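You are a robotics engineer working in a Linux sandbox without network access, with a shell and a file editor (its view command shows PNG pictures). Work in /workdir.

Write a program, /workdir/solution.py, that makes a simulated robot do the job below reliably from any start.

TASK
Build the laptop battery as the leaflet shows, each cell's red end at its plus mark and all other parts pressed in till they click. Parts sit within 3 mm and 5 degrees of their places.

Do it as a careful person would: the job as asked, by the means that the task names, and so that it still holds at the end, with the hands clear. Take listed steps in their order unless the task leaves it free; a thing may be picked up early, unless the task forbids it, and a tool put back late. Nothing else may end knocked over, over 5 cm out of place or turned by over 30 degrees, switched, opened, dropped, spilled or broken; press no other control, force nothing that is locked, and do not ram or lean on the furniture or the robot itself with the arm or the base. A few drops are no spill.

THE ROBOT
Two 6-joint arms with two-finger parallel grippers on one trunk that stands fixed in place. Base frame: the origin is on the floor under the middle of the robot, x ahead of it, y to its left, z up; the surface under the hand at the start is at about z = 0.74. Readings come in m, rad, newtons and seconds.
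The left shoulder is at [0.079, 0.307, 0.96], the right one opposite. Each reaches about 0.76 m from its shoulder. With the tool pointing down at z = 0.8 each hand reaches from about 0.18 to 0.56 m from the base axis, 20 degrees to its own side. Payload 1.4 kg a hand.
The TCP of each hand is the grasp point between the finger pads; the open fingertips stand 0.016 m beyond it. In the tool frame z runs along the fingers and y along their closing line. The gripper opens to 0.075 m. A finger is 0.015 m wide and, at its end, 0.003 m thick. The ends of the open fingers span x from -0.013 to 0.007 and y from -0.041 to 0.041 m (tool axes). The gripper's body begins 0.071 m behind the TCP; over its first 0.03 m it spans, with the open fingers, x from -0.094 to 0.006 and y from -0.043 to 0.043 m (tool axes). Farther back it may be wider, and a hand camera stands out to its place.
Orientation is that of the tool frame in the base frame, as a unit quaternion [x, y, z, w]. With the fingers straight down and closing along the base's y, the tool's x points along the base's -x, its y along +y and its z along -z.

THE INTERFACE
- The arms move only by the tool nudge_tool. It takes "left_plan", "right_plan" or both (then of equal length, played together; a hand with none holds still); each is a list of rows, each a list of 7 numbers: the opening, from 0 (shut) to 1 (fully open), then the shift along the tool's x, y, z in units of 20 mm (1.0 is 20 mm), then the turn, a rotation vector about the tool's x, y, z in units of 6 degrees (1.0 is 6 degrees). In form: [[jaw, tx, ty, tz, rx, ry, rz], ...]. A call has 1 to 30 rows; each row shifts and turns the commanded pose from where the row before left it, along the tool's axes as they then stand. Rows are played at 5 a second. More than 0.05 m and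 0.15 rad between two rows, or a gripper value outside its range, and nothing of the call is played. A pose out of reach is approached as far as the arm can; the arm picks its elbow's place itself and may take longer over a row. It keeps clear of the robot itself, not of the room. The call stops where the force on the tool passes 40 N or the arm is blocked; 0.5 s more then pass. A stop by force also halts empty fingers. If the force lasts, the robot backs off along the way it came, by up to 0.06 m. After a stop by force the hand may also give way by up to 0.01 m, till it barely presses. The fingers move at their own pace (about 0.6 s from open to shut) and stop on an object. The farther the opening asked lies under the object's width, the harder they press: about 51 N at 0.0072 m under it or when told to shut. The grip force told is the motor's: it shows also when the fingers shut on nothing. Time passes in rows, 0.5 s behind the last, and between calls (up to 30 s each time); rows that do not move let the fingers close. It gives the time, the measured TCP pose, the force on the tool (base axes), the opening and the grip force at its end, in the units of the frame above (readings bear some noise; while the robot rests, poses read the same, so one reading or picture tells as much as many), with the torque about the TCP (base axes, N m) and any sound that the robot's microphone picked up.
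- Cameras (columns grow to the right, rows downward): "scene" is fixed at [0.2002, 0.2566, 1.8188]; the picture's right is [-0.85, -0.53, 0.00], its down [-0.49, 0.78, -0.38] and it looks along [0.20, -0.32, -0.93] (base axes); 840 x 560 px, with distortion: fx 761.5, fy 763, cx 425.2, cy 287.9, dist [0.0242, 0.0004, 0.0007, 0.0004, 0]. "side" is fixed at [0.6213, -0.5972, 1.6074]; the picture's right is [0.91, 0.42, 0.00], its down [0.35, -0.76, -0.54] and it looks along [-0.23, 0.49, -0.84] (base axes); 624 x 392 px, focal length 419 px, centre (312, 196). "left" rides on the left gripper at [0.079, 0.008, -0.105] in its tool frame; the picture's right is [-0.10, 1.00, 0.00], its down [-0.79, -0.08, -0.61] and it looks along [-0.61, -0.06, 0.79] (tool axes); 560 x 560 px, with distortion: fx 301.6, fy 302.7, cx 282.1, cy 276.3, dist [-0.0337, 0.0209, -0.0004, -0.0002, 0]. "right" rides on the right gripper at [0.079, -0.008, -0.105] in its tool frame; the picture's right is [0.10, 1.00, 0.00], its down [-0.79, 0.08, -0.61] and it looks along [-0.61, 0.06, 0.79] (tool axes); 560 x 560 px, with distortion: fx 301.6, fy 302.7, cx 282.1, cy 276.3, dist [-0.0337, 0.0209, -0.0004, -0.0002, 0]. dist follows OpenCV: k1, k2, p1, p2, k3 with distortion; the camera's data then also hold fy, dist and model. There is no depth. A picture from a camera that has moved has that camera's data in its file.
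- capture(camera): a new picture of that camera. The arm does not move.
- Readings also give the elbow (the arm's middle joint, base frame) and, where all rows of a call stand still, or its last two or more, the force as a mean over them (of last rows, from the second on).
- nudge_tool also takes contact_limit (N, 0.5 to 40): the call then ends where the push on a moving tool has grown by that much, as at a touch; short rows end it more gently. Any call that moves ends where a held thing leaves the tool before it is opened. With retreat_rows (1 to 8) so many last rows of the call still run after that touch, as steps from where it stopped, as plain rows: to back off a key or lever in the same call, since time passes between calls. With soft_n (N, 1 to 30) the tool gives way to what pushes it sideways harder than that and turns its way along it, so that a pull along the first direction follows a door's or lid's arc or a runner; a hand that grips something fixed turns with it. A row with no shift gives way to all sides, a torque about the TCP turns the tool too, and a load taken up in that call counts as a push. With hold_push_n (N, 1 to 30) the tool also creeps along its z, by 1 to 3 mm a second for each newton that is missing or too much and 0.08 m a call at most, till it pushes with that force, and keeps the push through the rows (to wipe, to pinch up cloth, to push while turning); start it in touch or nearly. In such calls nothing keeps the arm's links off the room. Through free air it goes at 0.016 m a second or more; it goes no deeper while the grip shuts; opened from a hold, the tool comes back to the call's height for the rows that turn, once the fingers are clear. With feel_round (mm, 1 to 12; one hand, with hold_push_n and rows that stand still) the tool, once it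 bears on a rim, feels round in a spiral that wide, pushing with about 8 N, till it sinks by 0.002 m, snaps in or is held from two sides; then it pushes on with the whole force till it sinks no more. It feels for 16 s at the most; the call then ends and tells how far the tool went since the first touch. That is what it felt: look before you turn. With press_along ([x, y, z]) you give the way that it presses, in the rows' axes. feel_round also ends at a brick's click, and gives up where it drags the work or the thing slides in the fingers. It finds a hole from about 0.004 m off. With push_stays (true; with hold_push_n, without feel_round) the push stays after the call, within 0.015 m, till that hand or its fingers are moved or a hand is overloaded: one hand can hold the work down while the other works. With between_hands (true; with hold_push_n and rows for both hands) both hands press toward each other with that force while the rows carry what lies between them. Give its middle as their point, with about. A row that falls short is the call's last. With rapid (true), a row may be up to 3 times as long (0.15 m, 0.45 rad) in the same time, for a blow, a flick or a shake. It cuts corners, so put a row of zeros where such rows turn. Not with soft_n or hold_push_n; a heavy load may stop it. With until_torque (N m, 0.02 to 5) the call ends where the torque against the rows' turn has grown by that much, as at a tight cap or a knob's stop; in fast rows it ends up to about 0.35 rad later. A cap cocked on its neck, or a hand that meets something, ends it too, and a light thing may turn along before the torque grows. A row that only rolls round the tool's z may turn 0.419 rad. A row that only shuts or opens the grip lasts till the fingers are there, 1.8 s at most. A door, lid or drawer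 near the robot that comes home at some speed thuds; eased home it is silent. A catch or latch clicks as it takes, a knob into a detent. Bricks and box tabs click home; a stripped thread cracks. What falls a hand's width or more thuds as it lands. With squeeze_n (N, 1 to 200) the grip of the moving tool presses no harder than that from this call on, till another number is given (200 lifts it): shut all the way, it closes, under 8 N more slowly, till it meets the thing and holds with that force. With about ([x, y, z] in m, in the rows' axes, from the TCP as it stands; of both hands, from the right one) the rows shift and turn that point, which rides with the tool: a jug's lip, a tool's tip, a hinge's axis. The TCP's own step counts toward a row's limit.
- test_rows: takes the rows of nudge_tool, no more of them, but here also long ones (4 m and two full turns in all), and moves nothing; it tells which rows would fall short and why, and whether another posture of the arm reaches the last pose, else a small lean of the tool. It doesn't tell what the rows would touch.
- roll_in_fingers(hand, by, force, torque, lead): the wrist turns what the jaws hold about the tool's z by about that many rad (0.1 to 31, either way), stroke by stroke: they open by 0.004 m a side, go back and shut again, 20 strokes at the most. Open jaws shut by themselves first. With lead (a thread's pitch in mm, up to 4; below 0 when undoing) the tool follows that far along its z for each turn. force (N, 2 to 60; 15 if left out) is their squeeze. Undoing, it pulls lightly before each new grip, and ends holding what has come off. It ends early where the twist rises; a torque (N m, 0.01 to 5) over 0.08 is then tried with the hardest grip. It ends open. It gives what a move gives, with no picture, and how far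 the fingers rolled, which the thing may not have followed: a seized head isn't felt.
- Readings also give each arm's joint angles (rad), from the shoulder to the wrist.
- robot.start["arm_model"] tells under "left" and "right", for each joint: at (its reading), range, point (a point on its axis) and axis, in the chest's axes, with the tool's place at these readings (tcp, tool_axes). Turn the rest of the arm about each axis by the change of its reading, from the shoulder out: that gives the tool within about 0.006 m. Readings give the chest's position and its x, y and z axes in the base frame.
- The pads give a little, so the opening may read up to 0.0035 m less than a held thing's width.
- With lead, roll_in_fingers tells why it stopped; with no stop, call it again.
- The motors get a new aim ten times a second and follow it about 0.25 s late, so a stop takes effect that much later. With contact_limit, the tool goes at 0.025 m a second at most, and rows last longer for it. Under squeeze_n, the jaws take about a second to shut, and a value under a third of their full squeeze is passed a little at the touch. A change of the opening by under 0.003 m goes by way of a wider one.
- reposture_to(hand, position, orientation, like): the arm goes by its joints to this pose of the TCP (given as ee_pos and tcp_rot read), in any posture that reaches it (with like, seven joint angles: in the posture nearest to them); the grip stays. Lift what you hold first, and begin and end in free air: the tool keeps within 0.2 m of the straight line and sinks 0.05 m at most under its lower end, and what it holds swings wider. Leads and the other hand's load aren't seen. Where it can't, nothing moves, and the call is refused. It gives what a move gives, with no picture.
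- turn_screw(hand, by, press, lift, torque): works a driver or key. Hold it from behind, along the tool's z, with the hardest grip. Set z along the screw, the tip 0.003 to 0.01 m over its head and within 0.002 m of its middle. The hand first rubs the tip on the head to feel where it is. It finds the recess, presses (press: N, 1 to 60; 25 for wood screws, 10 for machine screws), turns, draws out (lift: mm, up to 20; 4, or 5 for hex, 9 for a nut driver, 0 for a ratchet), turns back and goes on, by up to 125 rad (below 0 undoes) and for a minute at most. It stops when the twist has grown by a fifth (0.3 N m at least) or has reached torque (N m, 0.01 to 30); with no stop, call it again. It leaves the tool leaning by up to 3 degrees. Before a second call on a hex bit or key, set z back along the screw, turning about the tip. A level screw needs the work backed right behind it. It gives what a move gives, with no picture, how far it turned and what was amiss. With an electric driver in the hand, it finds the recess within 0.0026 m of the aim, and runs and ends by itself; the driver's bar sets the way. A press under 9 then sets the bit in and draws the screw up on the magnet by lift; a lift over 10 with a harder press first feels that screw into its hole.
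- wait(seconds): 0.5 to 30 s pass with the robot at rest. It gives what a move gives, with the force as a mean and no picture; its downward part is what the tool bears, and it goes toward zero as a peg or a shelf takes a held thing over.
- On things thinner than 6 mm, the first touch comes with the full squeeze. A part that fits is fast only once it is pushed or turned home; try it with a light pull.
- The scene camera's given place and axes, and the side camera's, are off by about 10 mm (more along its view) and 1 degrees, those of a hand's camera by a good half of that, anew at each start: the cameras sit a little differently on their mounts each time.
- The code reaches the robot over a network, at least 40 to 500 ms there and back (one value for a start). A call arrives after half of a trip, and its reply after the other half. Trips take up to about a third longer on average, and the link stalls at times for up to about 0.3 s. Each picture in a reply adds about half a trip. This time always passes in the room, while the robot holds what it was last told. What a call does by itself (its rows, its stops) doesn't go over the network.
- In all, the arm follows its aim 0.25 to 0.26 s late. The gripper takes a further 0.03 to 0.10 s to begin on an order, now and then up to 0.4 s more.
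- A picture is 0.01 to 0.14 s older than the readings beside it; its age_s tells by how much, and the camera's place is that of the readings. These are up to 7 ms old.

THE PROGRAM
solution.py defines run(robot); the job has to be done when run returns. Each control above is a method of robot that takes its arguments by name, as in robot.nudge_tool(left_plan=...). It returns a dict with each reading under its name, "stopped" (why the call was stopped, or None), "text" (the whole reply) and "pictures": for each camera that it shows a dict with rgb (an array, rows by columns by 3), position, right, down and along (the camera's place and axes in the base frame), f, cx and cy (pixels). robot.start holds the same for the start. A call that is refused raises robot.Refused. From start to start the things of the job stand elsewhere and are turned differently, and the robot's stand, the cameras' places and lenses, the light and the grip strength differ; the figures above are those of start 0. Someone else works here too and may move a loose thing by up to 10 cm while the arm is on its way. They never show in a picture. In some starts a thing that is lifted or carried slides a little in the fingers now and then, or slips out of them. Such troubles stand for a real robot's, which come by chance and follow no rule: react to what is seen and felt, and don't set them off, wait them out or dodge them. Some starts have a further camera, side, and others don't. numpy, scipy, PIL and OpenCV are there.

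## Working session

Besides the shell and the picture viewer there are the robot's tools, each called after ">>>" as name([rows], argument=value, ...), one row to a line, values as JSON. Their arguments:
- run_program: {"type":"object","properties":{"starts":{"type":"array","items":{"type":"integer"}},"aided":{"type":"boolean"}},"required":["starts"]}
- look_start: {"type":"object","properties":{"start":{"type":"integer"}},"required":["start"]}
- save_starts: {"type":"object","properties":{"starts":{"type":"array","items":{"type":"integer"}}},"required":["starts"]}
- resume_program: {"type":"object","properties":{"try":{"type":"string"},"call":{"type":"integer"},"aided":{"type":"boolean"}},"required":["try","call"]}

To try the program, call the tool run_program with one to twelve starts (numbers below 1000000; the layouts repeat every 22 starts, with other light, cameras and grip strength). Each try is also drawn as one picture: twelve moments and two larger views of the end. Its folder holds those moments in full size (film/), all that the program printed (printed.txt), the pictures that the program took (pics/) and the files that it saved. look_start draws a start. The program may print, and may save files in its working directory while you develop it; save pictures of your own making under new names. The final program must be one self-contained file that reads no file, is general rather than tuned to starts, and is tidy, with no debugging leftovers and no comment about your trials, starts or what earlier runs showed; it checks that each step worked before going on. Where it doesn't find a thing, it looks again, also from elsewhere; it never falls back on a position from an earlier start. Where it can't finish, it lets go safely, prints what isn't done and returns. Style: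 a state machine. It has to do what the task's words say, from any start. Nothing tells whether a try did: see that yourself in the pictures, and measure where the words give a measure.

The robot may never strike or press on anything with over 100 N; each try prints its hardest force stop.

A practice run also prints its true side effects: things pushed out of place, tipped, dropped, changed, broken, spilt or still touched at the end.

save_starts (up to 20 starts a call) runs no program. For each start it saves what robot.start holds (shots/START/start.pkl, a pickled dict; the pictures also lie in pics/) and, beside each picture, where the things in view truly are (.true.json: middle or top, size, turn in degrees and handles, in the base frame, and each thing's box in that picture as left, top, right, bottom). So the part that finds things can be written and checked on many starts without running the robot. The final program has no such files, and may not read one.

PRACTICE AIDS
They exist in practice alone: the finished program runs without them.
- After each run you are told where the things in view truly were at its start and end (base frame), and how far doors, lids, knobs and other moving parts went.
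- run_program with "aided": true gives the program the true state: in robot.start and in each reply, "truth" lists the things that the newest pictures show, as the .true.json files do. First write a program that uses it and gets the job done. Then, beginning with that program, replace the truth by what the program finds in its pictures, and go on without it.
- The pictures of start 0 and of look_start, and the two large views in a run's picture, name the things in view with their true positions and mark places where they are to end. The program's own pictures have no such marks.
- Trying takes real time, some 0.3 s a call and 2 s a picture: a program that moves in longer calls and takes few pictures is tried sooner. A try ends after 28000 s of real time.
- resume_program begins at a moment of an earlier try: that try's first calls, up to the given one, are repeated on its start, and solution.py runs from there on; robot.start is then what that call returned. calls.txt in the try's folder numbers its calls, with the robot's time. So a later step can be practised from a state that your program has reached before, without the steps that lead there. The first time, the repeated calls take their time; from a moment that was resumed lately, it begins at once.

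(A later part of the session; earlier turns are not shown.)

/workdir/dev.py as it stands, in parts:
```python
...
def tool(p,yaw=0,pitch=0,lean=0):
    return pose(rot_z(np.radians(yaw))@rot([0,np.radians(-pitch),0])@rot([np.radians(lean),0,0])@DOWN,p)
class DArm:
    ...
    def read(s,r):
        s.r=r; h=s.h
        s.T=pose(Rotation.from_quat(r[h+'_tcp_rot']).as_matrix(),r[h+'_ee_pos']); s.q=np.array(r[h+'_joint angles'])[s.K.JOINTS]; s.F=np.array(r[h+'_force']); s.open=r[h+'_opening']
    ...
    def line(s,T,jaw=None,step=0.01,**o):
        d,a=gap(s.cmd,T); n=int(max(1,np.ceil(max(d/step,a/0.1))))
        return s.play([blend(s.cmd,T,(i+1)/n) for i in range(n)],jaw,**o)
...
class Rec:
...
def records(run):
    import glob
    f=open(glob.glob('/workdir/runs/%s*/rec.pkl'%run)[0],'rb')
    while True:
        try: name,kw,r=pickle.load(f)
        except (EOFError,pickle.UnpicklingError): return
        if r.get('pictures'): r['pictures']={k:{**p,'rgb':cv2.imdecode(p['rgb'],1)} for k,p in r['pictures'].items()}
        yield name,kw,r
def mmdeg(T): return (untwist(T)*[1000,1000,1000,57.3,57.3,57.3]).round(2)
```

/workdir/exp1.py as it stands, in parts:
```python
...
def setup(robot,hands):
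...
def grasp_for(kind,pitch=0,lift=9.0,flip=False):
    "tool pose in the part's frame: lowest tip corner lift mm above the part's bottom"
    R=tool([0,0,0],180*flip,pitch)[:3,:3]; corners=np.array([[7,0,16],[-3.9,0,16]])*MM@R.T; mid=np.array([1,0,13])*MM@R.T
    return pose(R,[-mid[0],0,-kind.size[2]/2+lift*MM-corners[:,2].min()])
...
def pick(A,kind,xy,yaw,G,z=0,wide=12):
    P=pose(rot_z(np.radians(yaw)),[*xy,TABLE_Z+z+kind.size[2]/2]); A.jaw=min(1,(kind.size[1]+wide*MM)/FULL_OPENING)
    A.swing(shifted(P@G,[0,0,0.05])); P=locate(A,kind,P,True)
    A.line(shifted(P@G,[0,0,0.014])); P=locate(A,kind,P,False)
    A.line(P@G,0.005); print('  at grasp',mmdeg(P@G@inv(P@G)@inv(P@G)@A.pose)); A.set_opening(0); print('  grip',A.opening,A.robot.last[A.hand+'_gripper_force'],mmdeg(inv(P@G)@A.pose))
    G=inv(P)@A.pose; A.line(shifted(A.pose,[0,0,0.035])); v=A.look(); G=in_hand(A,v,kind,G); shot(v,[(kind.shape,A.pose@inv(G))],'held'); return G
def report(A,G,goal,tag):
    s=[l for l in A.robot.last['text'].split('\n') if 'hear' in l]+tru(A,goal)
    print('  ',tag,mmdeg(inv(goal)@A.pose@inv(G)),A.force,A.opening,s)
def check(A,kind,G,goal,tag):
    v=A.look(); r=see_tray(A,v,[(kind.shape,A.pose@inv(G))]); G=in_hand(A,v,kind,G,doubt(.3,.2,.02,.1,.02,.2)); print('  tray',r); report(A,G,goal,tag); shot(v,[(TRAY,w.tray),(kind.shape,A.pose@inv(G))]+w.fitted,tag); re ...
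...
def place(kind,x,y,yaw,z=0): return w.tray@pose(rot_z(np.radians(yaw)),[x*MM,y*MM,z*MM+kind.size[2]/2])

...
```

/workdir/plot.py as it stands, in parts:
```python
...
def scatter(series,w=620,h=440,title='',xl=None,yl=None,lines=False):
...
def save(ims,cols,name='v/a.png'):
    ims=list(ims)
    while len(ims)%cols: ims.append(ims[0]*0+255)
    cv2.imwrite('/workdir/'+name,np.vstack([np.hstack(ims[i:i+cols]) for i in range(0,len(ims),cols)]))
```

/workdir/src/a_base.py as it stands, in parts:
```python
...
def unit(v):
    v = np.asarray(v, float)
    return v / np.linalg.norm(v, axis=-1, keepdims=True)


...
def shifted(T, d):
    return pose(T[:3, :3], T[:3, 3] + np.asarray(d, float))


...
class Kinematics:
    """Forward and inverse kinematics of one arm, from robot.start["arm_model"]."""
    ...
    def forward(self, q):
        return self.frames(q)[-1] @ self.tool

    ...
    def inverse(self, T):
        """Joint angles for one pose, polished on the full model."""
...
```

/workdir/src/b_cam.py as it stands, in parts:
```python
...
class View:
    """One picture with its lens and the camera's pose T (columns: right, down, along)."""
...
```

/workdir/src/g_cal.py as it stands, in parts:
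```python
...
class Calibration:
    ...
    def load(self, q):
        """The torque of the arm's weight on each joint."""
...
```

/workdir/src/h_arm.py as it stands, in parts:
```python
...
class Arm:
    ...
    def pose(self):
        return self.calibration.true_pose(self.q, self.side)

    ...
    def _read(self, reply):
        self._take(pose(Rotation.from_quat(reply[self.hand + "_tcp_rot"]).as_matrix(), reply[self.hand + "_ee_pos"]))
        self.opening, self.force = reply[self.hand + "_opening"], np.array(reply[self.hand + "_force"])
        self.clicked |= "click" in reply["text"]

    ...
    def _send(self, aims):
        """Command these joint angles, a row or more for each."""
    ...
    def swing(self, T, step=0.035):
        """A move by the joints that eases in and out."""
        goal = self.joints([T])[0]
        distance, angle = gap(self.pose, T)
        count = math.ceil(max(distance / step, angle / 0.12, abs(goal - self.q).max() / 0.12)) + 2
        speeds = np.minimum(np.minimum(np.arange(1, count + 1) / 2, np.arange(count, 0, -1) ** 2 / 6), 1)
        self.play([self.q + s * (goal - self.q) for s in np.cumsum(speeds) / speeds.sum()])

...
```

View /workdir/v/a.png

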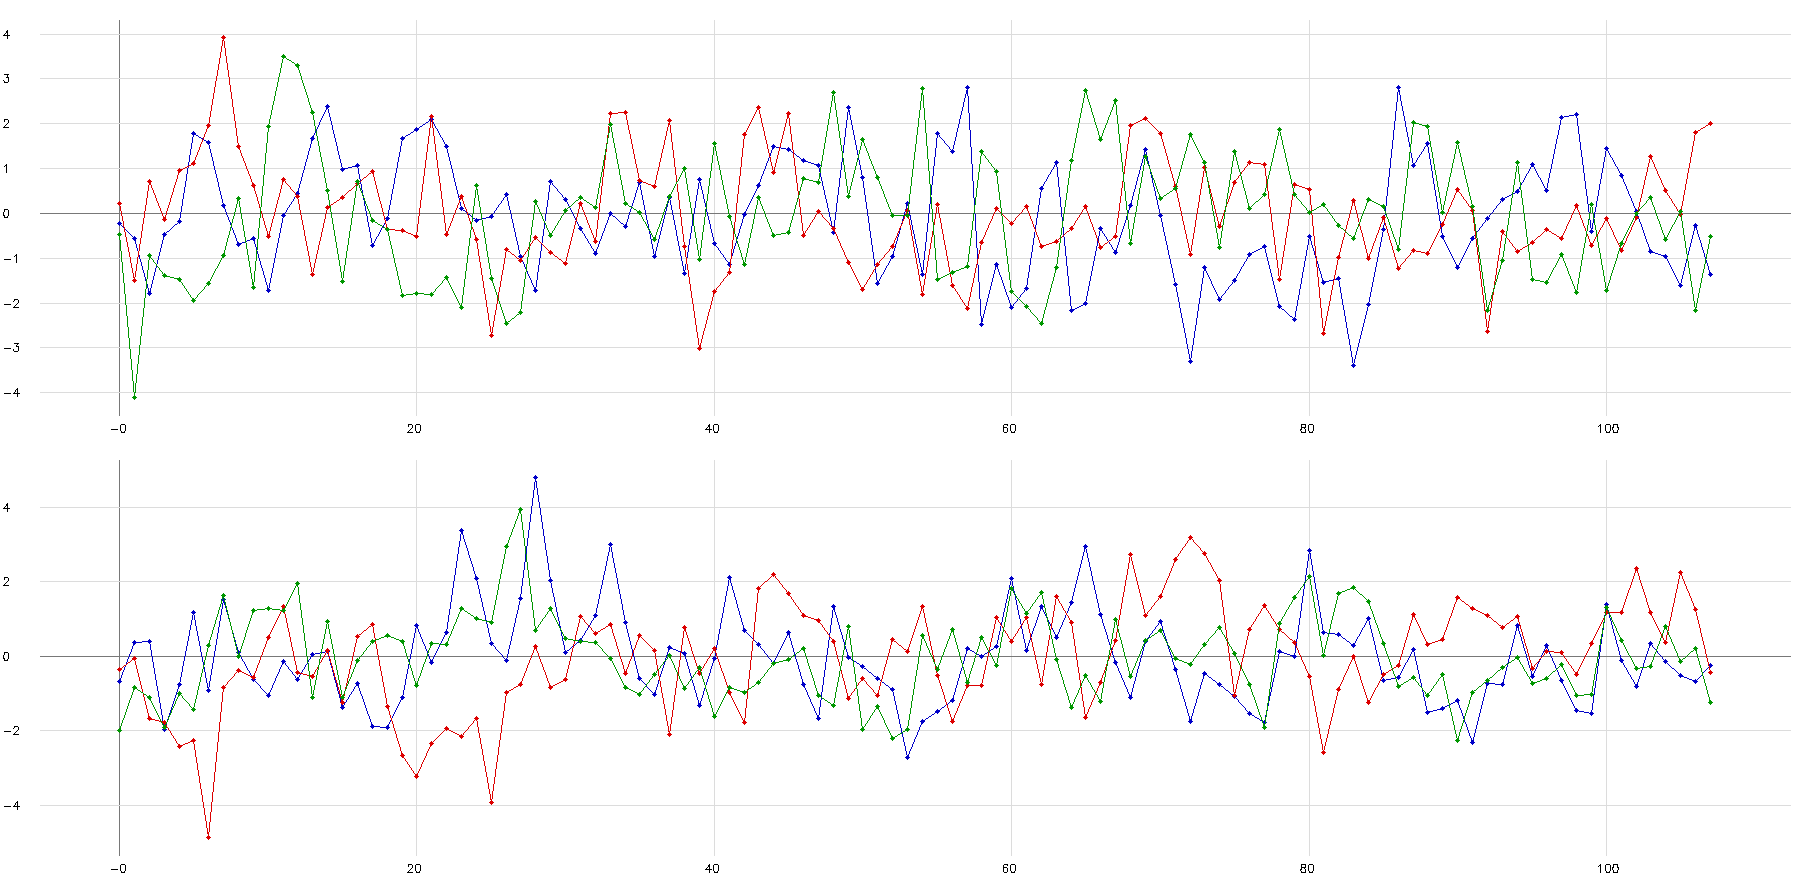

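```bash
cd /workdir; cat > solution.py <<'E'
exec(open('/workdir/exp1.py').read())
def run(robot):
    robot=Rec(robot); A=Arm(robot,'right')
    A.swing(tool([.42,-.15,.90],0)); d=unit([-1,1,1.])
    def go(rows,**o): robot.nudge_tool(right_plan=[[1.,*map(float,r/0.02),0,0,0] for r in rows],**o)
    for size,n,rows in ((0.2,25,1),(0.5,25,1),(1,25,1),(2,20,1),(4,15,1),(0.2,20,5),(0,10,1),(1,20,-1)):
        go([-d*0.02]*2); go([d*0.01]*2)
        for k in range(n): go([d*size*MM]*rows if rows>0 else [d*size*MM,0*d,0*d,0*d])
        back=0.02-n*size*abs(rows)*MM; go([d*back/2]*2)
E
cat > t3.py <<'E'
exec(open('dev.py').read())
from plot import *
R=[(kw,r) for n,kw,r in records('012')][2:]; i=0; ims=[]
for size,n,rows in ((0.2,25,1),(0.5,25,1),(1,25,1),(2,20,1),(4,15,1),(0.2,20,5),(0,10,1),(1,20,-1)):
    P=np.array([r['right_ee_pos'] for kw,r in R[i+1:i+2+n]])*1e3; i+=n+3; t=np.arange(len(P)); E=P-P[0]-t[:,None]*size*abs(rows)*unit([1,1,-1.])
    ims.append(scatter([(t,E[:,k]) for k in range(3)],lines=True,title=str((size,n,rows)),h=320,yl=(-4,4)))
save(ims,3)
E
```

```text
(no output)
```

>>> run_program(starts=[0], aided=true)

```text
start 0: the program ran to its end; ended at 177 s after 185 calls; force stops 0; side effects: none; picture: runs/012_start0/film.png
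truly, at the start (base frame, m): green cell middle [0.304, 0.064, 0.749], turned 171.0 degrees; green cell middle [0.314, -0.044, 0.749], turned -85.0 degrees; green cell middle [0.434, 0.125, 0.753], turned -90.0 degrees; green cell middle [0.476, 0.125, 0.753], turned -90.0 degrees; green cell middle [0.518, 0.125, 0.753], turned -90.0 degrees; green cell middle [0.683, 0.191, 0.749], turned 89.0 degrees; orange contact plate middle [0.373, -0.202, 0.749], turned 42.0 degrees; orange contact plate middle [0.392, -0.037, 0.749], turned 162.0 degrees; orange contact plate middle [0.542, -0.192, 0.749], turned 68.0 degrees; orange contact plate middle [0.317, -0.175, 0.749], turned 106.0 degrees; green protection board middle [0.506, -0.289, 0.748], turned 63.0 degrees; white connector block middle [0.528, -0.008, 0.749], turned -97.0 degrees; blue charge gauge middle [0.392, -0.277, 0.748], turned -4.0 degrees; yellow heat sensor middle [0.507, 0.188, 0.748], turned -55.0 degrees; black battery lid middle [0.594, -0.05, 0.749], turned -87.0 degrees; red locking tab middle [0.287, -0.219, 0.748], turned 129.0 degrees
truly, at the end (base frame, m): green cell middle [0.304, 0.064, 0.749], turned 171.0 degrees; green cell middle [0.314, -0.044, 0.749], turned -85.0 degrees; green cell middle [0.434, 0.125, 0.753], turned -90.0 degrees; green cell middle [0.476, 0.125, 0.753], turned -90.0 degrees; green cell middle [0.518, 0.125, 0.753], turned -90.0 degrees; green cell middle [0.683, 0.191, 0.749], turned 89.0 degrees; orange contact plate middle [0.373, -0.202, 0.749], turned 42.0 degrees; orange contact plate middle [0.392, -0.037, 0.749], turned 162.0 degrees; orange contact plate middle [0.542, -0.192, 0.749], turned 68.0 degrees; orange contact plate middle [0.317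, -0.175, 0.749], turned 106.0 degrees; green protection board middle [0.506, -0.289, 0.748], turned 63.0 degrees; white connector block middle [0.528, -0.008, 0.749], turned -97.0 degrees; blue charge gauge middle [0.392, -0.277, 0.748], turned -4.0 degrees; yellow heat sensor middle [0.507, 0.188, 0.748], turned -55.0 degrees; black battery lid middle [0.594, -0.05, 0.749], turned -87.0 degrees; red locking tab middle [0.287, -0.219, 0.748], turned 129.0 degrees
```

```bash
cd /workdir; export OMP_NUM_THREADS=1; python t3.py
```

```text
(no output)
```

View /workdir/v/a.png

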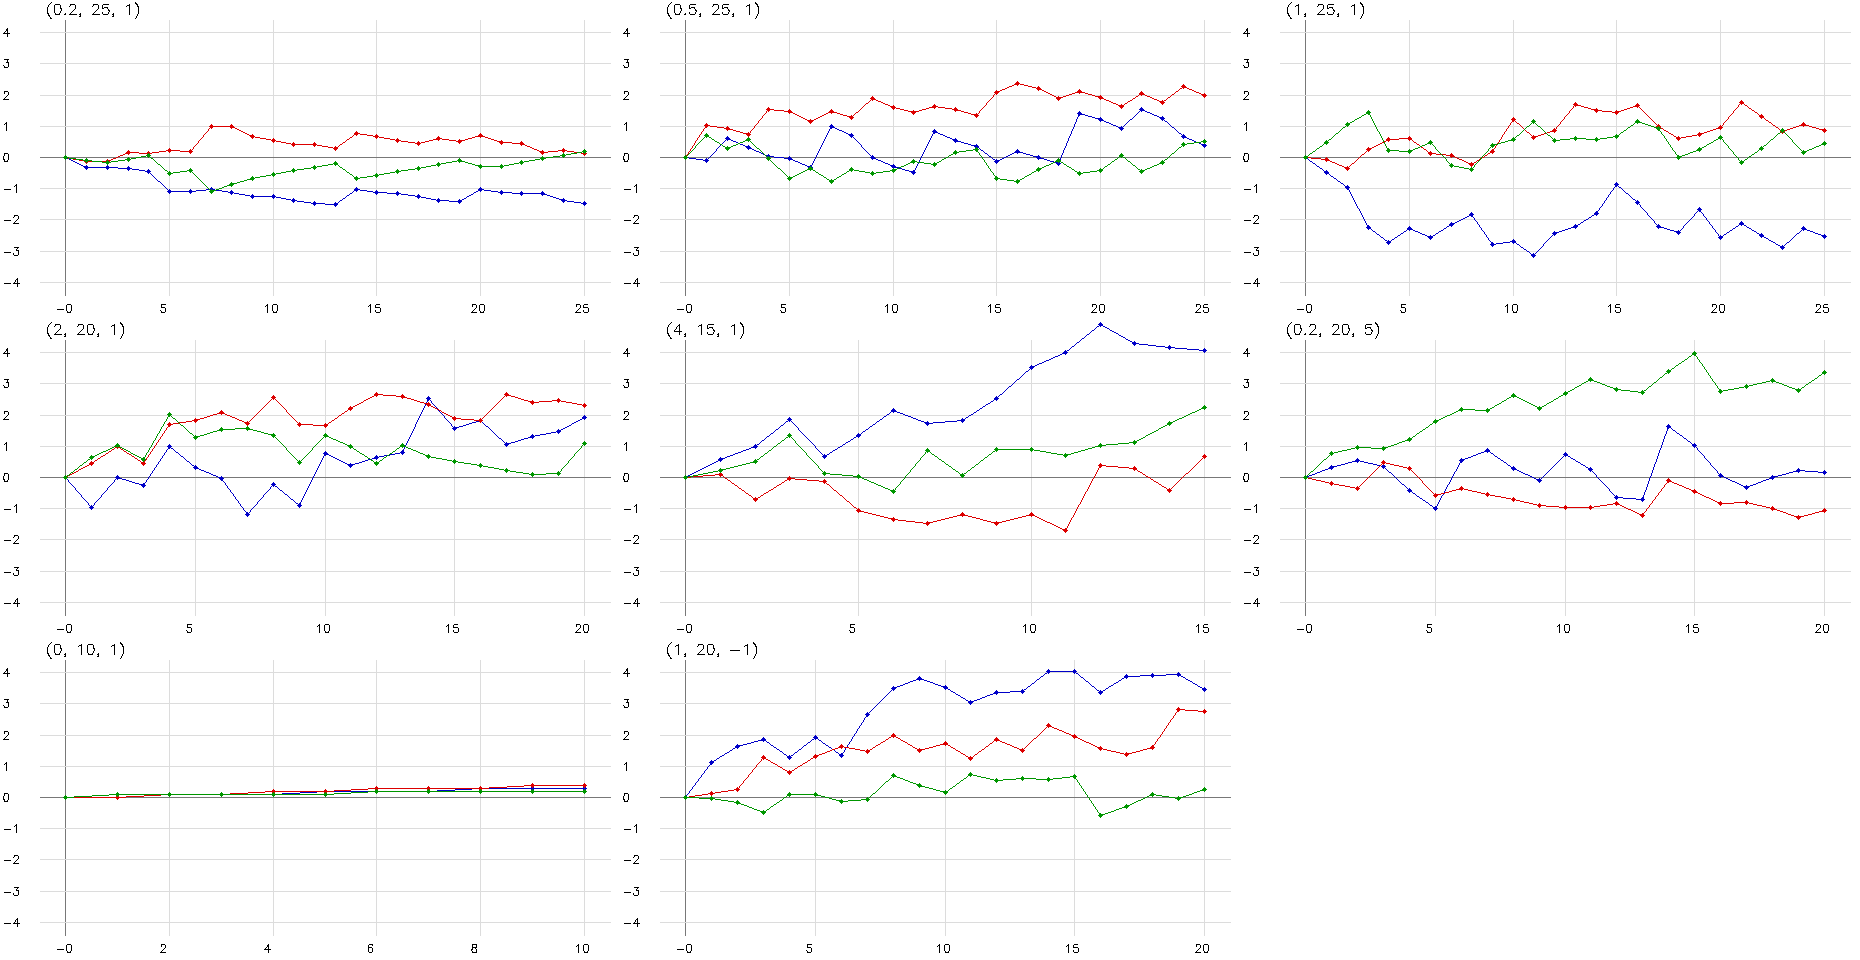

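```bash
cd /workdir
cat > solution.py <<'E'
exec(open('/workdir/exp1.py').read())
def resync(A,lift=0.0):
    T=shifted(A.kin.forward(A.q),[0,0,lift]); T[:3,3]=T[:3,3].round(4)
    r=A.robot.reposture_to(hand=A.hand,position=T[:3,3].tolist(),orientation=Rotation.from_matrix(T[:3,:3]).as_quat().tolist()); A._read(r); A.command=T
    print('  resync',mmdeg(inv(T)@A.kin.forward(A.q)),r['clock'],r['stopped'],[l for l in r['text'].split('\n') if not l.startswith(('left','right','chest','clock'))])
def feel(A,G,goal,mm,f,n=10):
    t=A.robot.last.get('clock'); r=A.robot.nudge_tool(**{A.hand+'_plan':[[A.jaw,0,0,0,0,0,0]]*n},hold_push_n=f,feel_round=mm); A._read(r)
    print('  feel',r['clock'],r['stopped'],[l for l in r['text'].split('\n') if not l.startswith(('left','right','chest','clock'))]); report(A,G,goal,'felt')
def run(robot):
    robot=Rec(robot); A,=setup(robot,['right']); A.lag0={k:v.copy() for k,v in A.lag.items()}
    def fix():
        A.lag={1:np.array([4.2,15.5,7,5.5,5,5])*1e-3,-1:np.array([-3.5,-20,-9.5,-7.2,-5,-4.5])*1e-3}
    print('GAUGE'); k=GAUGE; fix(); G=pick(A,k,(.392,-.277),-4,grasp_for(k)); goal=place(k,26.7,-51.6,90); fix()
    A.swing(shifted(goal@G,[0,0,0.03])); G=check(A,k,G,goal,'high')
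    for dy in (2,-2,3,-1.5):
        g=goal@pose(None,[0,dy*MM,0]); fix(); A.line(shifted(g@G,[0,0,0.022])); fix(); A.line(shifted(g@G,[0,0,0.012]),0.003); report(A,G,goal,'above')
        feel(A,G,goal,4,14)
        for _ in range(2): A._read(robot.wait(seconds=0.5)); report(A,G,goal,'wait')
        for _ in range(8): A._send([A.kin.inverse(shifted(A.command,[0,0,0.004]))[0]]); report(A,G,goal,'lift')
        resync(A,0.01)
E
```

```text
(no output)
```

>>> run_program(starts=[0], aided=true)

```text
start 0: the program ran to its end; ended at 129 s after 78 calls; force stops 0; side effects: bp gauge is still touched; picture: runs/013_start0/film.png
truly, at the start (base frame, m): green cell middle [0.304, 0.064, 0.749], turned 171.0 degrees; green cell middle [0.314, -0.044, 0.749], turned -85.0 degrees; green cell middle [0.434, 0.125, 0.753], turned -90.0 degrees; green cell middle [0.476, 0.125, 0.753], turned -90.0 degrees; green cell middle [0.518, 0.125, 0.753], turned -90.0 degrees; green cell middle [0.683, 0.191, 0.749], turned 89.0 degrees; orange contact plate middle [0.373, -0.202, 0.749], turned 42.0 degrees; orange contact plate middle [0.392, -0.037, 0.749], turned 162.0 degrees; orange contact plate middle [0.542, -0.192, 0.749], turned 68.0 degrees; orange contact plate middle [0.317, -0.175, 0.749], turned 106.0 degrees; green protection board middle [0.506, -0.289, 0.748], turned 63.0 degrees; white connector block middle [0.528, -0.008, 0.749], turned -97.0 degrees; blue charge gauge middle [0.392, -0.277, 0.748], turned -4.0 degrees; yellow heat sensor middle [0.507, 0.188, 0.748], turned -55.0 degrees; black battery lid middle [0.594, -0.05, 0.749], turned -87.0 degrees; red locking tab middle [0.287, -0.219, 0.748], turned 129.0 degrees
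truly, at the end (base frame, m): green cell middle [0.304, 0.064, 0.749], turned 171.0 degrees; green cell middle [0.314, -0.044, 0.749], turned -85.0 degrees; green cell middle [0.434, 0.125, 0.753], turned -90.0 degrees; green cell middle [0.476, 0.125, 0.753], turned -90.0 degrees; green cell middle [0.518, 0.125, 0.753], turned -90.0 degrees; green cell middle [0.683, 0.191, 0.749], turned 89.0 degrees; orange contact plate middle [0.373, -0.202, 0.749], turned 42.0 degrees; orange contact plate middle [0.392, -0.037, 0.749], turned 162.0 degrees; orange contact plate middle [0.542, -0.192, 0.749], turned 68.0 degrees; orange contact plate middle [0.317, -0.175, 0.749], turned 106.0 degrees; green protection board middle [0.506, -0.289, 0.748], turned 63.0 degrees; white connector block middle [0.528, -0.008, 0.749], turned -97.0 degrees; blue charge gauge middle [0.475, -0.155, 0.779], turned 90.0 degrees; yellow heat sensor middle [0.507, 0.188, 0.748], turned -55.0 degrees; black battery lid middle [0.594, -0.05, 0.749], turned -87.0 degrees; red locking tab middle [0.287, -0.219, 0.748], turned 129.0 degrees
0.766], 90.0, 3)]
   lift [-0.99  2.75  7.95 -2.97  0.47 -0.08] [2.4 2.  8.2] 0.006 [([0.477, -0.151, 0.766], 90.0, 3)]
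   lift [-1.11  2.91  8.05 -2.97  0.47 -0.05] [1.3 1.1 7. ] 0.006 [([0.477, -0.151, 0.766], 90.0, 3)]
   lift [-1.38  3.95  8.38 -2.66  0.55 -0.06] [0.6 0.3 4.7] 0.006 [([0.477, -0.151, 0.766], 90.0, 3)]
   lift [-1.53  5.05  8.8  -2.5   0.66  0.04] [-0.1 -0.2  2.6] 0.006 [([0.476, -0.151, 0.766], 90.0, 3)]
   lift [-2.48  7.72  9.02 -1.81  0.88  0.01] [ 0.1 -0.5  1.6] 0.006 [([0.473, -0.152, 0.766], 90.0, 2)]
   lift [-2.68 13.69  9.05 -0.4   0.7   0.11] [-0.8 -0.4 -0.8] 0.006 []
   lift [-4.18 17.85  9.62  0.57  1.01  0.1 ] [-0.5  0.1 -0.7] 0.006 []
   lift [-5.39 20.06 10.01  1.07  1.29  0.11] [-0.3  0.  -1.1] 0.006 []
  resync [ 1.49  2.99  9.27 -0.73  0.41  0.07] 112.3 None []
   above [-0.92 -0.12 11.64  0.27  0.09 -0.01] [-0.1 -0.5  1.1] 0.006 [([0.479, -0.152, 0.768], 90.0, 0)]
  feel 120.3 stopped in row 10 (right hand): it sank and bears again, or is held from two sides; the commanded pose is now the measured one ['the right tool went since the first touch: [-0.0003, -0.0004, 0.0001]', 'stopped in row 10 (right hand): it sank and bears again, or is held from two sides; the commanded pose is now the measured one']
   felt [-1.6  -2.41  1.72 -0.03  0.48 -0.04] [0.9 0.1 1.3] 0.006 [([0.481, -0.152, 0.758], 90.0, 0)]
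   wait [-1.48 -2.59  1.58 -0.12  0.42 -0.03] [ 0.1 -0.7  1. ] 0.006 ['heard: snap', ([0.481, -0.152, 0.758], 90.0, 0)]
   wait [-1.46 -2.6   1.57 -0.11  0.42 -0.04] [-0.4 -0.6  1.3] 0.006 ['heard: pop', ([0.481, -0.152, 0.758], 90.0, 0)]
   lift [-1.51 -2.54  1.91 -0.11  0.43 -0.03] [1.8 1.2 1.2] 0.006 [([0.481, -0.152, 0.758], 90.0, 0)]
   lift [-1.66 -2.08  2.23 -0.01  0.49 -0.08] [-0.8  0.7 -0.6] 0.006 [([0.481, -0.152, 0.758], 90.0, 0)]
   lift [-2.14 -0.97  2.93  0.23  0.59 -0.08] [ 0.5 -0.2 -0.8] 0.006 [([0.481, -0.152, 0.759], 90.0, 0)]
   lift [-2.44 -0.34  5.06  0.53  0.71 -0.05] [ 0.   0.  -1.2] 0.006 [([0.481, -0.152, 0.761], 90.0, 1)]
   lift [-2.36 -0.35  8.73  0.63  0.78 -0.05] [-0.4  0.7 -1.9] 0.006 [([0.481, -0.152, 0.765], 90.0, 1)]
   lift [-2.95  0.84 12.84  0.86  0.87 -0.05] [-0.4 -0.3 -1. ] 0.006 [([0.479, -0.153, 0.769], 90.0, 1)]
   lift [-3.07  1.03 17.02  0.95  0.93 -0.05] [-1.3  1.  -1.5] 0.006 [([0.479, -0.153, 0.773], 90.0, 1)]
   lift [-3.14  1.46 22.07  0.84  0.86 -0.03] [ 0.6 -0.1 -0.7] 0.006 [([0.479, -0.153, 0.778], 90.0, 1)]
  resync [ 1.76  3.43  8.95 -0.97  0.49  0.07] 129.5 None []
```

```bash
cd /workdir; sed -n '7,200p' runs/013*/printed.txt | cut -c1-420
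```

```text
GAUGE
  locate 0.91 [ 389.8 -274.8  748.5] -3.8
  locate 0.89 [ 390.  -274.7  748.5] -4.7
  at grasp [ 0.36  0.61  0.84 -0.09  0.11 -0.06]
  grip 0.006 51.2 [ 1.18  1.04  1.6   0.15  0.35 -0.18]
  in hand 0.96 [-0.66  0.89 -0.   -0.02 -0.   -0.01]
  in hand 0.8 [ 0.02 -0.35 -0.    0.01  0.    0.07]
  tray (0.7712121212121212, array([ 0.02,  0.14,  0.07, -0.04,  0.15,  0.07]))
   high [ 0.41  1.36 27.49  0.27  0.3   0.28] [-3.  -1.6  0.4] 0.006 [([0.48, -0.151, 0.784], 91.0, 1)]
   above [-0.33  2.67 11.03  0.35  0.17  0.02] [-0.4 -0.6  0.7] 0.006 [([0.476, -0.151, 0.767], 90.0, 1)]
  feel 57.2 None ['the right tool went since the first touch: [0.0004, -0.0006, 0.0]']
   felt [-2.11  1.28  7.67 -2.97  0.31 -0.96] [0.  0.4 8.1] 0.006 [([0.479, -0.152, 0.766], 90.0, 3)]
   wait [-2.14  1.31  7.67 -2.97  0.31 -0.96] [-1.  -0.1  8.3] 0.006 [([0.479, -0.152, 0.766], 90.0, 3)]
   wait [-2.14  1.31  7.67 -2.97  0.31 -0.96] [0.2 0.4 8.6] 0.006 [([0.479, -0.152, 0.766], 90.0, 3)]
   lift [-2.23  1.7   7.89 -2.81  0.35 -0.91] [-0.2  1.2  7.2] 0.006 [([0.478, -0.152, 0.766], 90.0, 3)]
   lift [-2.3   1.77  8.16 -2.81  0.35 -0.89] [3.2 1.5 6.1] 0.006 [([0.478, -0.152, 0.766], 90.0, 3)]
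   lift [-2.57  2.28  8.34 -2.74  0.4  -0.9 ] [1.1 0.8 4.8] 0.006 [([0.478, -0.152, 0.766], 90.0, 3)]
   lift [-2.71  3.    8.87 -2.66  0.46 -0.9 ] [1.3 1.4 3.6] 0.006 [([0.477, -0.152, 0.766], 90.0, 3)]
   lift [-3.14  3.84  8.94 -2.42  0.56 -0.86] [1.1 1.8 2.9] 0.006 [([0.477, -0.152, 0.766], 90.0, 3)]
   lift [-3.98  9.28  9.37 -1.15  0.61 -0.78] [0.2 0.7 0. ] 0.006 [([0.471, -0.153, 0.766], 90.0, 1)]
   lift [-5.31 16.23  8.74  0.43  0.74 -0.79] [ 1.9  0.6 -1.2] 0.006 []
   lift [-6.35 18.36  9.43  0.84  0.96 -0.81] [ 2.1  1.1 -1.5] 0.006 []
  resync [ 0.44  1.52  9.42 -0.4   0.25 -0.  ] 66.4 None []
   above [-0.79 -1.63 10.92  0.04 -0.01 -0.12] [-0.2 -0.3  0.9] 0.006 [([0.481, -0.152, 0.768], 90.0, 0)]
  feel 73.3 stopped in row 10 (right hand): it sank and bears again, or is held from two sides; the commanded pose is now the measured one ['the right tool went since the first touch: [-0.0006, -0.0006, -0.0002]', 'stopped in row 10 (right hand): it sank and bears again, or is held from two sides; the commanded pose is now the measured one']
   felt [-1.78 -1.37  1.81  0.12  0.32 -0.05] [0.2 0.5 0.6] 0.006 [([0.481, -0.152, 0.758], 90.0, 0)]
   wait [-1.82 -1.64  1.74  0.06  0.41 -0.06] [ 0.1 -0.1  1.9] 0.006 [([0.481, -0.152, 0.758], 90.0, 0)]
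   wait [-1.81 -1.68  1.71  0.07  0.41 -0.06] [0.1 0.4 2.2] 0.006 [([0.481, -0.152, 0.758], 90.0, 0)]
   lift [-1.75 -1.48  1.9   0.13  0.39 -0.05] [-0.8 -0.3  0.1] 0.006 [([0.481, -0.152, 0.758], 90.0, 0)]
   lift [-2.16 -1.    2.02  0.34  0.52 -0.11] [-1.6 -1.6  0.4] 0.006 [([0.481, -0.152, 0.759], 90.0, 0)]
   lift [-2.19 -0.73  2.9   0.35  0.52 -0.06] [ 0.7  0.5 -0.8] 0.006 [([0.481, -0.152, 0.759], 90.0, 0)]
   lift [-2.28 -0.41  4.12  0.51  0.57 -0.04] [ 1.   0.  -1.1] 0.006 [([0.481, -0.152, 0.76], 90.0, 0)]
   lift [-2.61 -0.28  8.11  0.47  0.6  -0.02] [ 0.2  0.  -2. ] 0.006 [([0.481, -0.152, 0.764], 90.0, 0)]
   lift [-3.38  1.92 11.98  0.84  0.73 -0.01] [ 1.4 -0.1 -1.1] 0.006 [([0.478, -0.153, 0.768], 90.0, 1)]
   lift [-3.81  2.81 15.72  1.02  0.85 -0.05] [ 1.3  0.2 -0.7] 0.006 [([0.477, -0.154, 0.772], 90.0, 1)]
   lift [-4.07  3.64 19.95  1.16  0.88 -0.05] [ 0.3  0.5 -1.3] 0.006 [([0.476, -0.154, 0.776], 90.0, 1)]
  resync [ 0.97  1.51  7.34 -0.4   0.25 -0.  ] 82.6 None []
   above [ 0.05  3.8  12.62  0.27  0.09  0.18] [-0.2  0.4  0.4] 0.006 [([0.475, -0.151, 0.769], 90.0, 0)]
  feel 103.1 None ['the right tool went since the first touch: [0.0002, -0.0005, -0.0001]']
   felt [-0.96  2.66  7.56 -2.97  0.47 -0.4 ] [-0.3  0.3  9.4] 0.006 [([0.477, -0.151, 0.766], 90.0, 3)]
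   wait [-0.87  2.69  7.64 -2.96  0.47 -0.4 ] [0.2 0.5 9.6] 0.006 [([0.477, -0.151, 0.766], 90.0, 3)]
   wait [-0.86  2.76  7.66 -2.97  0.47 -0.4 ] [1.1 0.2 7.7] 0.006 [([0.477, -0.151, 0.766], 90.0, 3)]
   lift [-0.99  2.75  7.95 -2.97  0.47 -0.08] [2.4 2.  8.2] 0.006 [([0.477, -0.151, 0.766], 90.0, 3)]
   lift [-1.11  2.91  8.05 -2.97  0.47 -0.05] [1.3 1.1 7. ] 0.006 [([0.477, -0.151, 0.766], 90.0, 3)]
   lift [-1.38  3.95  8.38 -2.66  0.55 -0.06] [0.6 0.3 4.7] 0.006 [([0.477, -0.151, 0.766], 90.0, 3)]
   lift [-1.53  5.05  8.8  -2.5   0.66  0.04] [-0.1 -0.2  2.6] 0.006 [([0.476, -0.151, 0.766], 90.0, 3)]
   lift [-2.48  7.72  9.02 -1.81  0.88  0.01] [ 0.1 -0.5  1.6] 0.006 [([0.473, -0.152, 0.766], 90.0, 2)]
   lift [-2.68 13.69  9.05 -0.4   0.7   0.11] [-0.8 -0.4 -0.8] 0.006 []
   lift [-4.18 17.85  9.62  0.57  1.01  0.1 ] [-0.5  0.1 -0.7] 0.006 []
   lift [-5.39 20.06 10.01  1.07  1.29  0.11] [-0.3  0.  -1.1] 0.006 []
  resync [ 1.49  2.99  9.27 -0.73  0.41  0.07] 112.3 None []
   above [-0.92 -0.12 11.64  0.27  0.09 -0.01] [-0.1 -0.5  1.1] 0.006 [([0.479, -0.152, 0.768], 90.0, 0)]
  feel 120.3 stopped in row 10 (right hand): it sank and bears again, or is held from two sides; the commanded pose is now the measured one ['the right tool went since the first touch: [-0.0003, -0.0004, 0.0001]', 'stopped in row 10 (right hand): it sank and bears again, or is held from two sides; the commanded pose is now the measured one']
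   felt [-1.6  -2.41  1.72 -0.03  0.48 -0.04] [0.9 0.1 1.3] 0.006 [([0.481, -0.152, 0.758], 90.0, 0)]
   wait [-1.48 -2.59  1.58 -0.12  0.42 -0.03] [ 0.1 -0.7  1. ] 0.006 ['heard: snap', ([0.481, -0.152, 0.758], 90.0, 0)]
   wait [-1.46 -2.6   1.57 -0.11  0.42 -0.04] [-0.4 -0.6  1.3] 0.006 ['heard: pop', ([0.481, -0.152, 0.758], 90.0, 0)]
   lift [-1.51 -2.54  1.91 -0.11  0.43 -0.03] [1.8 1.2 1.2] 0.006 [([0.481, -0.152, 0.758], 90.0, 0)]
   lift [-1.66 -2.08  2.23 -0.01  0.49 -0.08] [-0.8  0.7 -0.6] 0.006 [([0.481, -0.152, 0.758], 90.0, 0)]
   lift [-2.14 -0.97  2.93  0.23  0.59 -0.08] [ 0.5 -0.2 -0.8] 0.006 [([0.481, -0.152, 0.759], 90.0, 0)]
   lift [-2.44 -0.34  5.06  0.53  0.71 -0.05] [ 0.   0.  -1.2] 0.006 [([0.481, -0.152, 0.761], 90.0, 1)]
   lift [-2.36 -0.35  8.73  0.63  0.78 -0.05] [-0.4  0.7 -1.9] 0.006 [([0.481, -0.152, 0.765], 90.0, 1)]
   lift [-2.95  0.84 12.84  0.86  0.87 -0.05] [-0.4 -0.3 -1. ] 0.006 [([0.479, -0.153, 0.769], 90.0, 1)]
   lift [-3.07  1.03 17.02  0.95  0.93 -0.05] [-1.3  1.  -1.5] 0.006 [([0.479, -0.153, 0.773], 90.0, 1)]
   lift [-3.14  1.46 22.07  0.84  0.86 -0.03] [ 0.6 -0.1 -0.7] 0.006 [([0.479, -0.153, 0.778], 90.0, 1)]
  resync [ 1.76  3.43  8.95 -0.97  0.49  0.07] 129.5 None []
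```

```bash
cd /workdir; export OMP_NUM_THREADS=1; cat > t3.py <<'E'
exec(open('dev.py').read())
for s in range(0,12):
    st=pickle.load(open('shots/%d/start.pkl'%s,'rb')); h='right'
    K=Kinematics(st['arm_model'][h],pose(None,[0,0,.96])); T=pose(Rotation.from_quat(st[h+'_tcp_rot']).as_matrix(),st[h+'_ee_pos'])
    print(s,st['chest position'],st['chest axes'][0],st['chest axes'][2],mmdeg(inv(K.tool)@T),(inv(K.tool)@View(st['pictures'][h]).told)[:3,3],sorted(st['pictures']))
h='right'
for i,(n,kw,r) in enumerate(records('012')):
    if n=='start': K=Kinematics(r['arm_model'][h],pose(None,[0,0,.96])); E=[]
    T=pose(Rotation.from_quat(r[h+'_tcp_rot']).as_matrix(),r[h+'_ee_pos']); E.append(np.r_[(K.forward(np.array(r[h+'_joint angles'])[K.JOINTS])[:3,3]-T[:3,3])*1e3,r['chest position'],r['chest axes'][0]])
print(np.mean(E,0),np.std(E,0))
E
python t3.py
```

```text
0 [-0.0001, -0.0001, 0.96] [1.0, -0.0004, 0.0] [0.0, 0.0, 1.0] [ 0.3  -0.2   0.1   0.06  0.02 -0.  ] [ 0.0803 -0.0082 -0.1054] ['left', 'right', 'scene', 'side']
1 [-0.0, -0.0001, 0.9602] [1.0, -0.0004, 0.0] [0.0, 0.0, 1.0] [ 0.1  -0.1  -0.1   0.07 -0.05  0.01] [ 0.0792 -0.0071 -0.1053] ['left', 'right', 'scene', 'side']
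2 [-0.0001, 0.0, 0.9599] [1.0, -0.0004, 0.0] [0.0, 0.0, 1.0] [ 0.1  -0.2  -0.    0.02  0.03  0.04] [ 0.0789 -0.0068 -0.1053] ['left', 'right', 'scene', 'side']
3 [-0.0, -0.0, 0.9599] [1.0, -0.0004, 0.0] [0.0, 0.0, 1.0] [-0.1   0.1   0.2  -0.09  0.02 -0.07] [ 0.0792 -0.009  -0.1055] ['left', 'right', 'scene', 'side']
4 [0.0, 0.0, 0.9599] [1.0, -0.0004, 0.0] [0.0, 0.0, 1.0] [-0.1   0.1   0.   -0.03 -0.01 -0.02] [ 0.0792 -0.0083 -0.1052] ['left', 'right', 'scene', 'side']
5 [0.0001, -0.0, 0.9602] [1.0, -0.0004, 0.0] [0.0, 0.0, 1.0] [ 0.2  -0.2   0.1   0.03  0.02  0.04] [ 0.0783 -0.0074 -0.1056] ['left', 'right', 'scene', 'side']
6 [0.0001, -0.0002, 0.9599] [1.0, -0.0004, 0.0] [0.0, 0.0, 1.0] [-0.   -0.1   0.1  -0.07 -0.06 -0.02] [ 0.0787 -0.0067 -0.1055] ['left', 'right', 'scene', 'side']
7 [-0.0001, 0.0, 0.9602] [1.0, -0.0004, 0.0] [0.0, 0.0, 1.0] [ 0.1  -0.2  -0.2   0.01  0.01 -0.01] [ 0.0786 -0.0082 -0.1053] ['left', 'right', 'scene', 'side']
8 [-0.0001, 0.0001, 0.9601] [1.0, -0.0004, 0.0] [0.0, 0.0, 1.0] [ 0.1  -0.3   0.1   0.03 -0.05  0.01] [ 0.079  -0.0076 -0.1047] ['left', 'right', 'scene', 'side']
9 [0.0001, -0.0, 0.9599] [1.0, -0.0004, 0.0] [0.0, 0.0, 1.0] [ 0.   -0.2  -0.    0.04 -0.03  0.  ] [ 0.0797 -0.0086 -0.1054] ['left', 'right', 'scene', 'side']
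10 [-0.0002, 0.0, 0.9598] [1.0, -0.0004, 0.0] [0.0, 0.0, 1.0] [ 0.2  -0.3  -0.    0.03  0.07 -0.03] [ 0.0796 -0.0088 -0.1056] ['left', 'right', 'scene', 'side']
11 [0.0001, 0.0, 0.9599] [1.0, -0.0004, 0.0] [0.0, 0.0, 1.0] [ 0.2  -0.1  -0.    0.02 -0.05  0.06] [ 0.0798 -0.0087 -0.1055] ['left', 'right', 'scene', 'side']
[-0.0264 -0.0618  0.0223 -0.0001 -0.0001  0.96    1.     -0.      0.    ] [0.2263 0.2701 0.2934 0.     0.     0.     0.     0.     0.    ]
```

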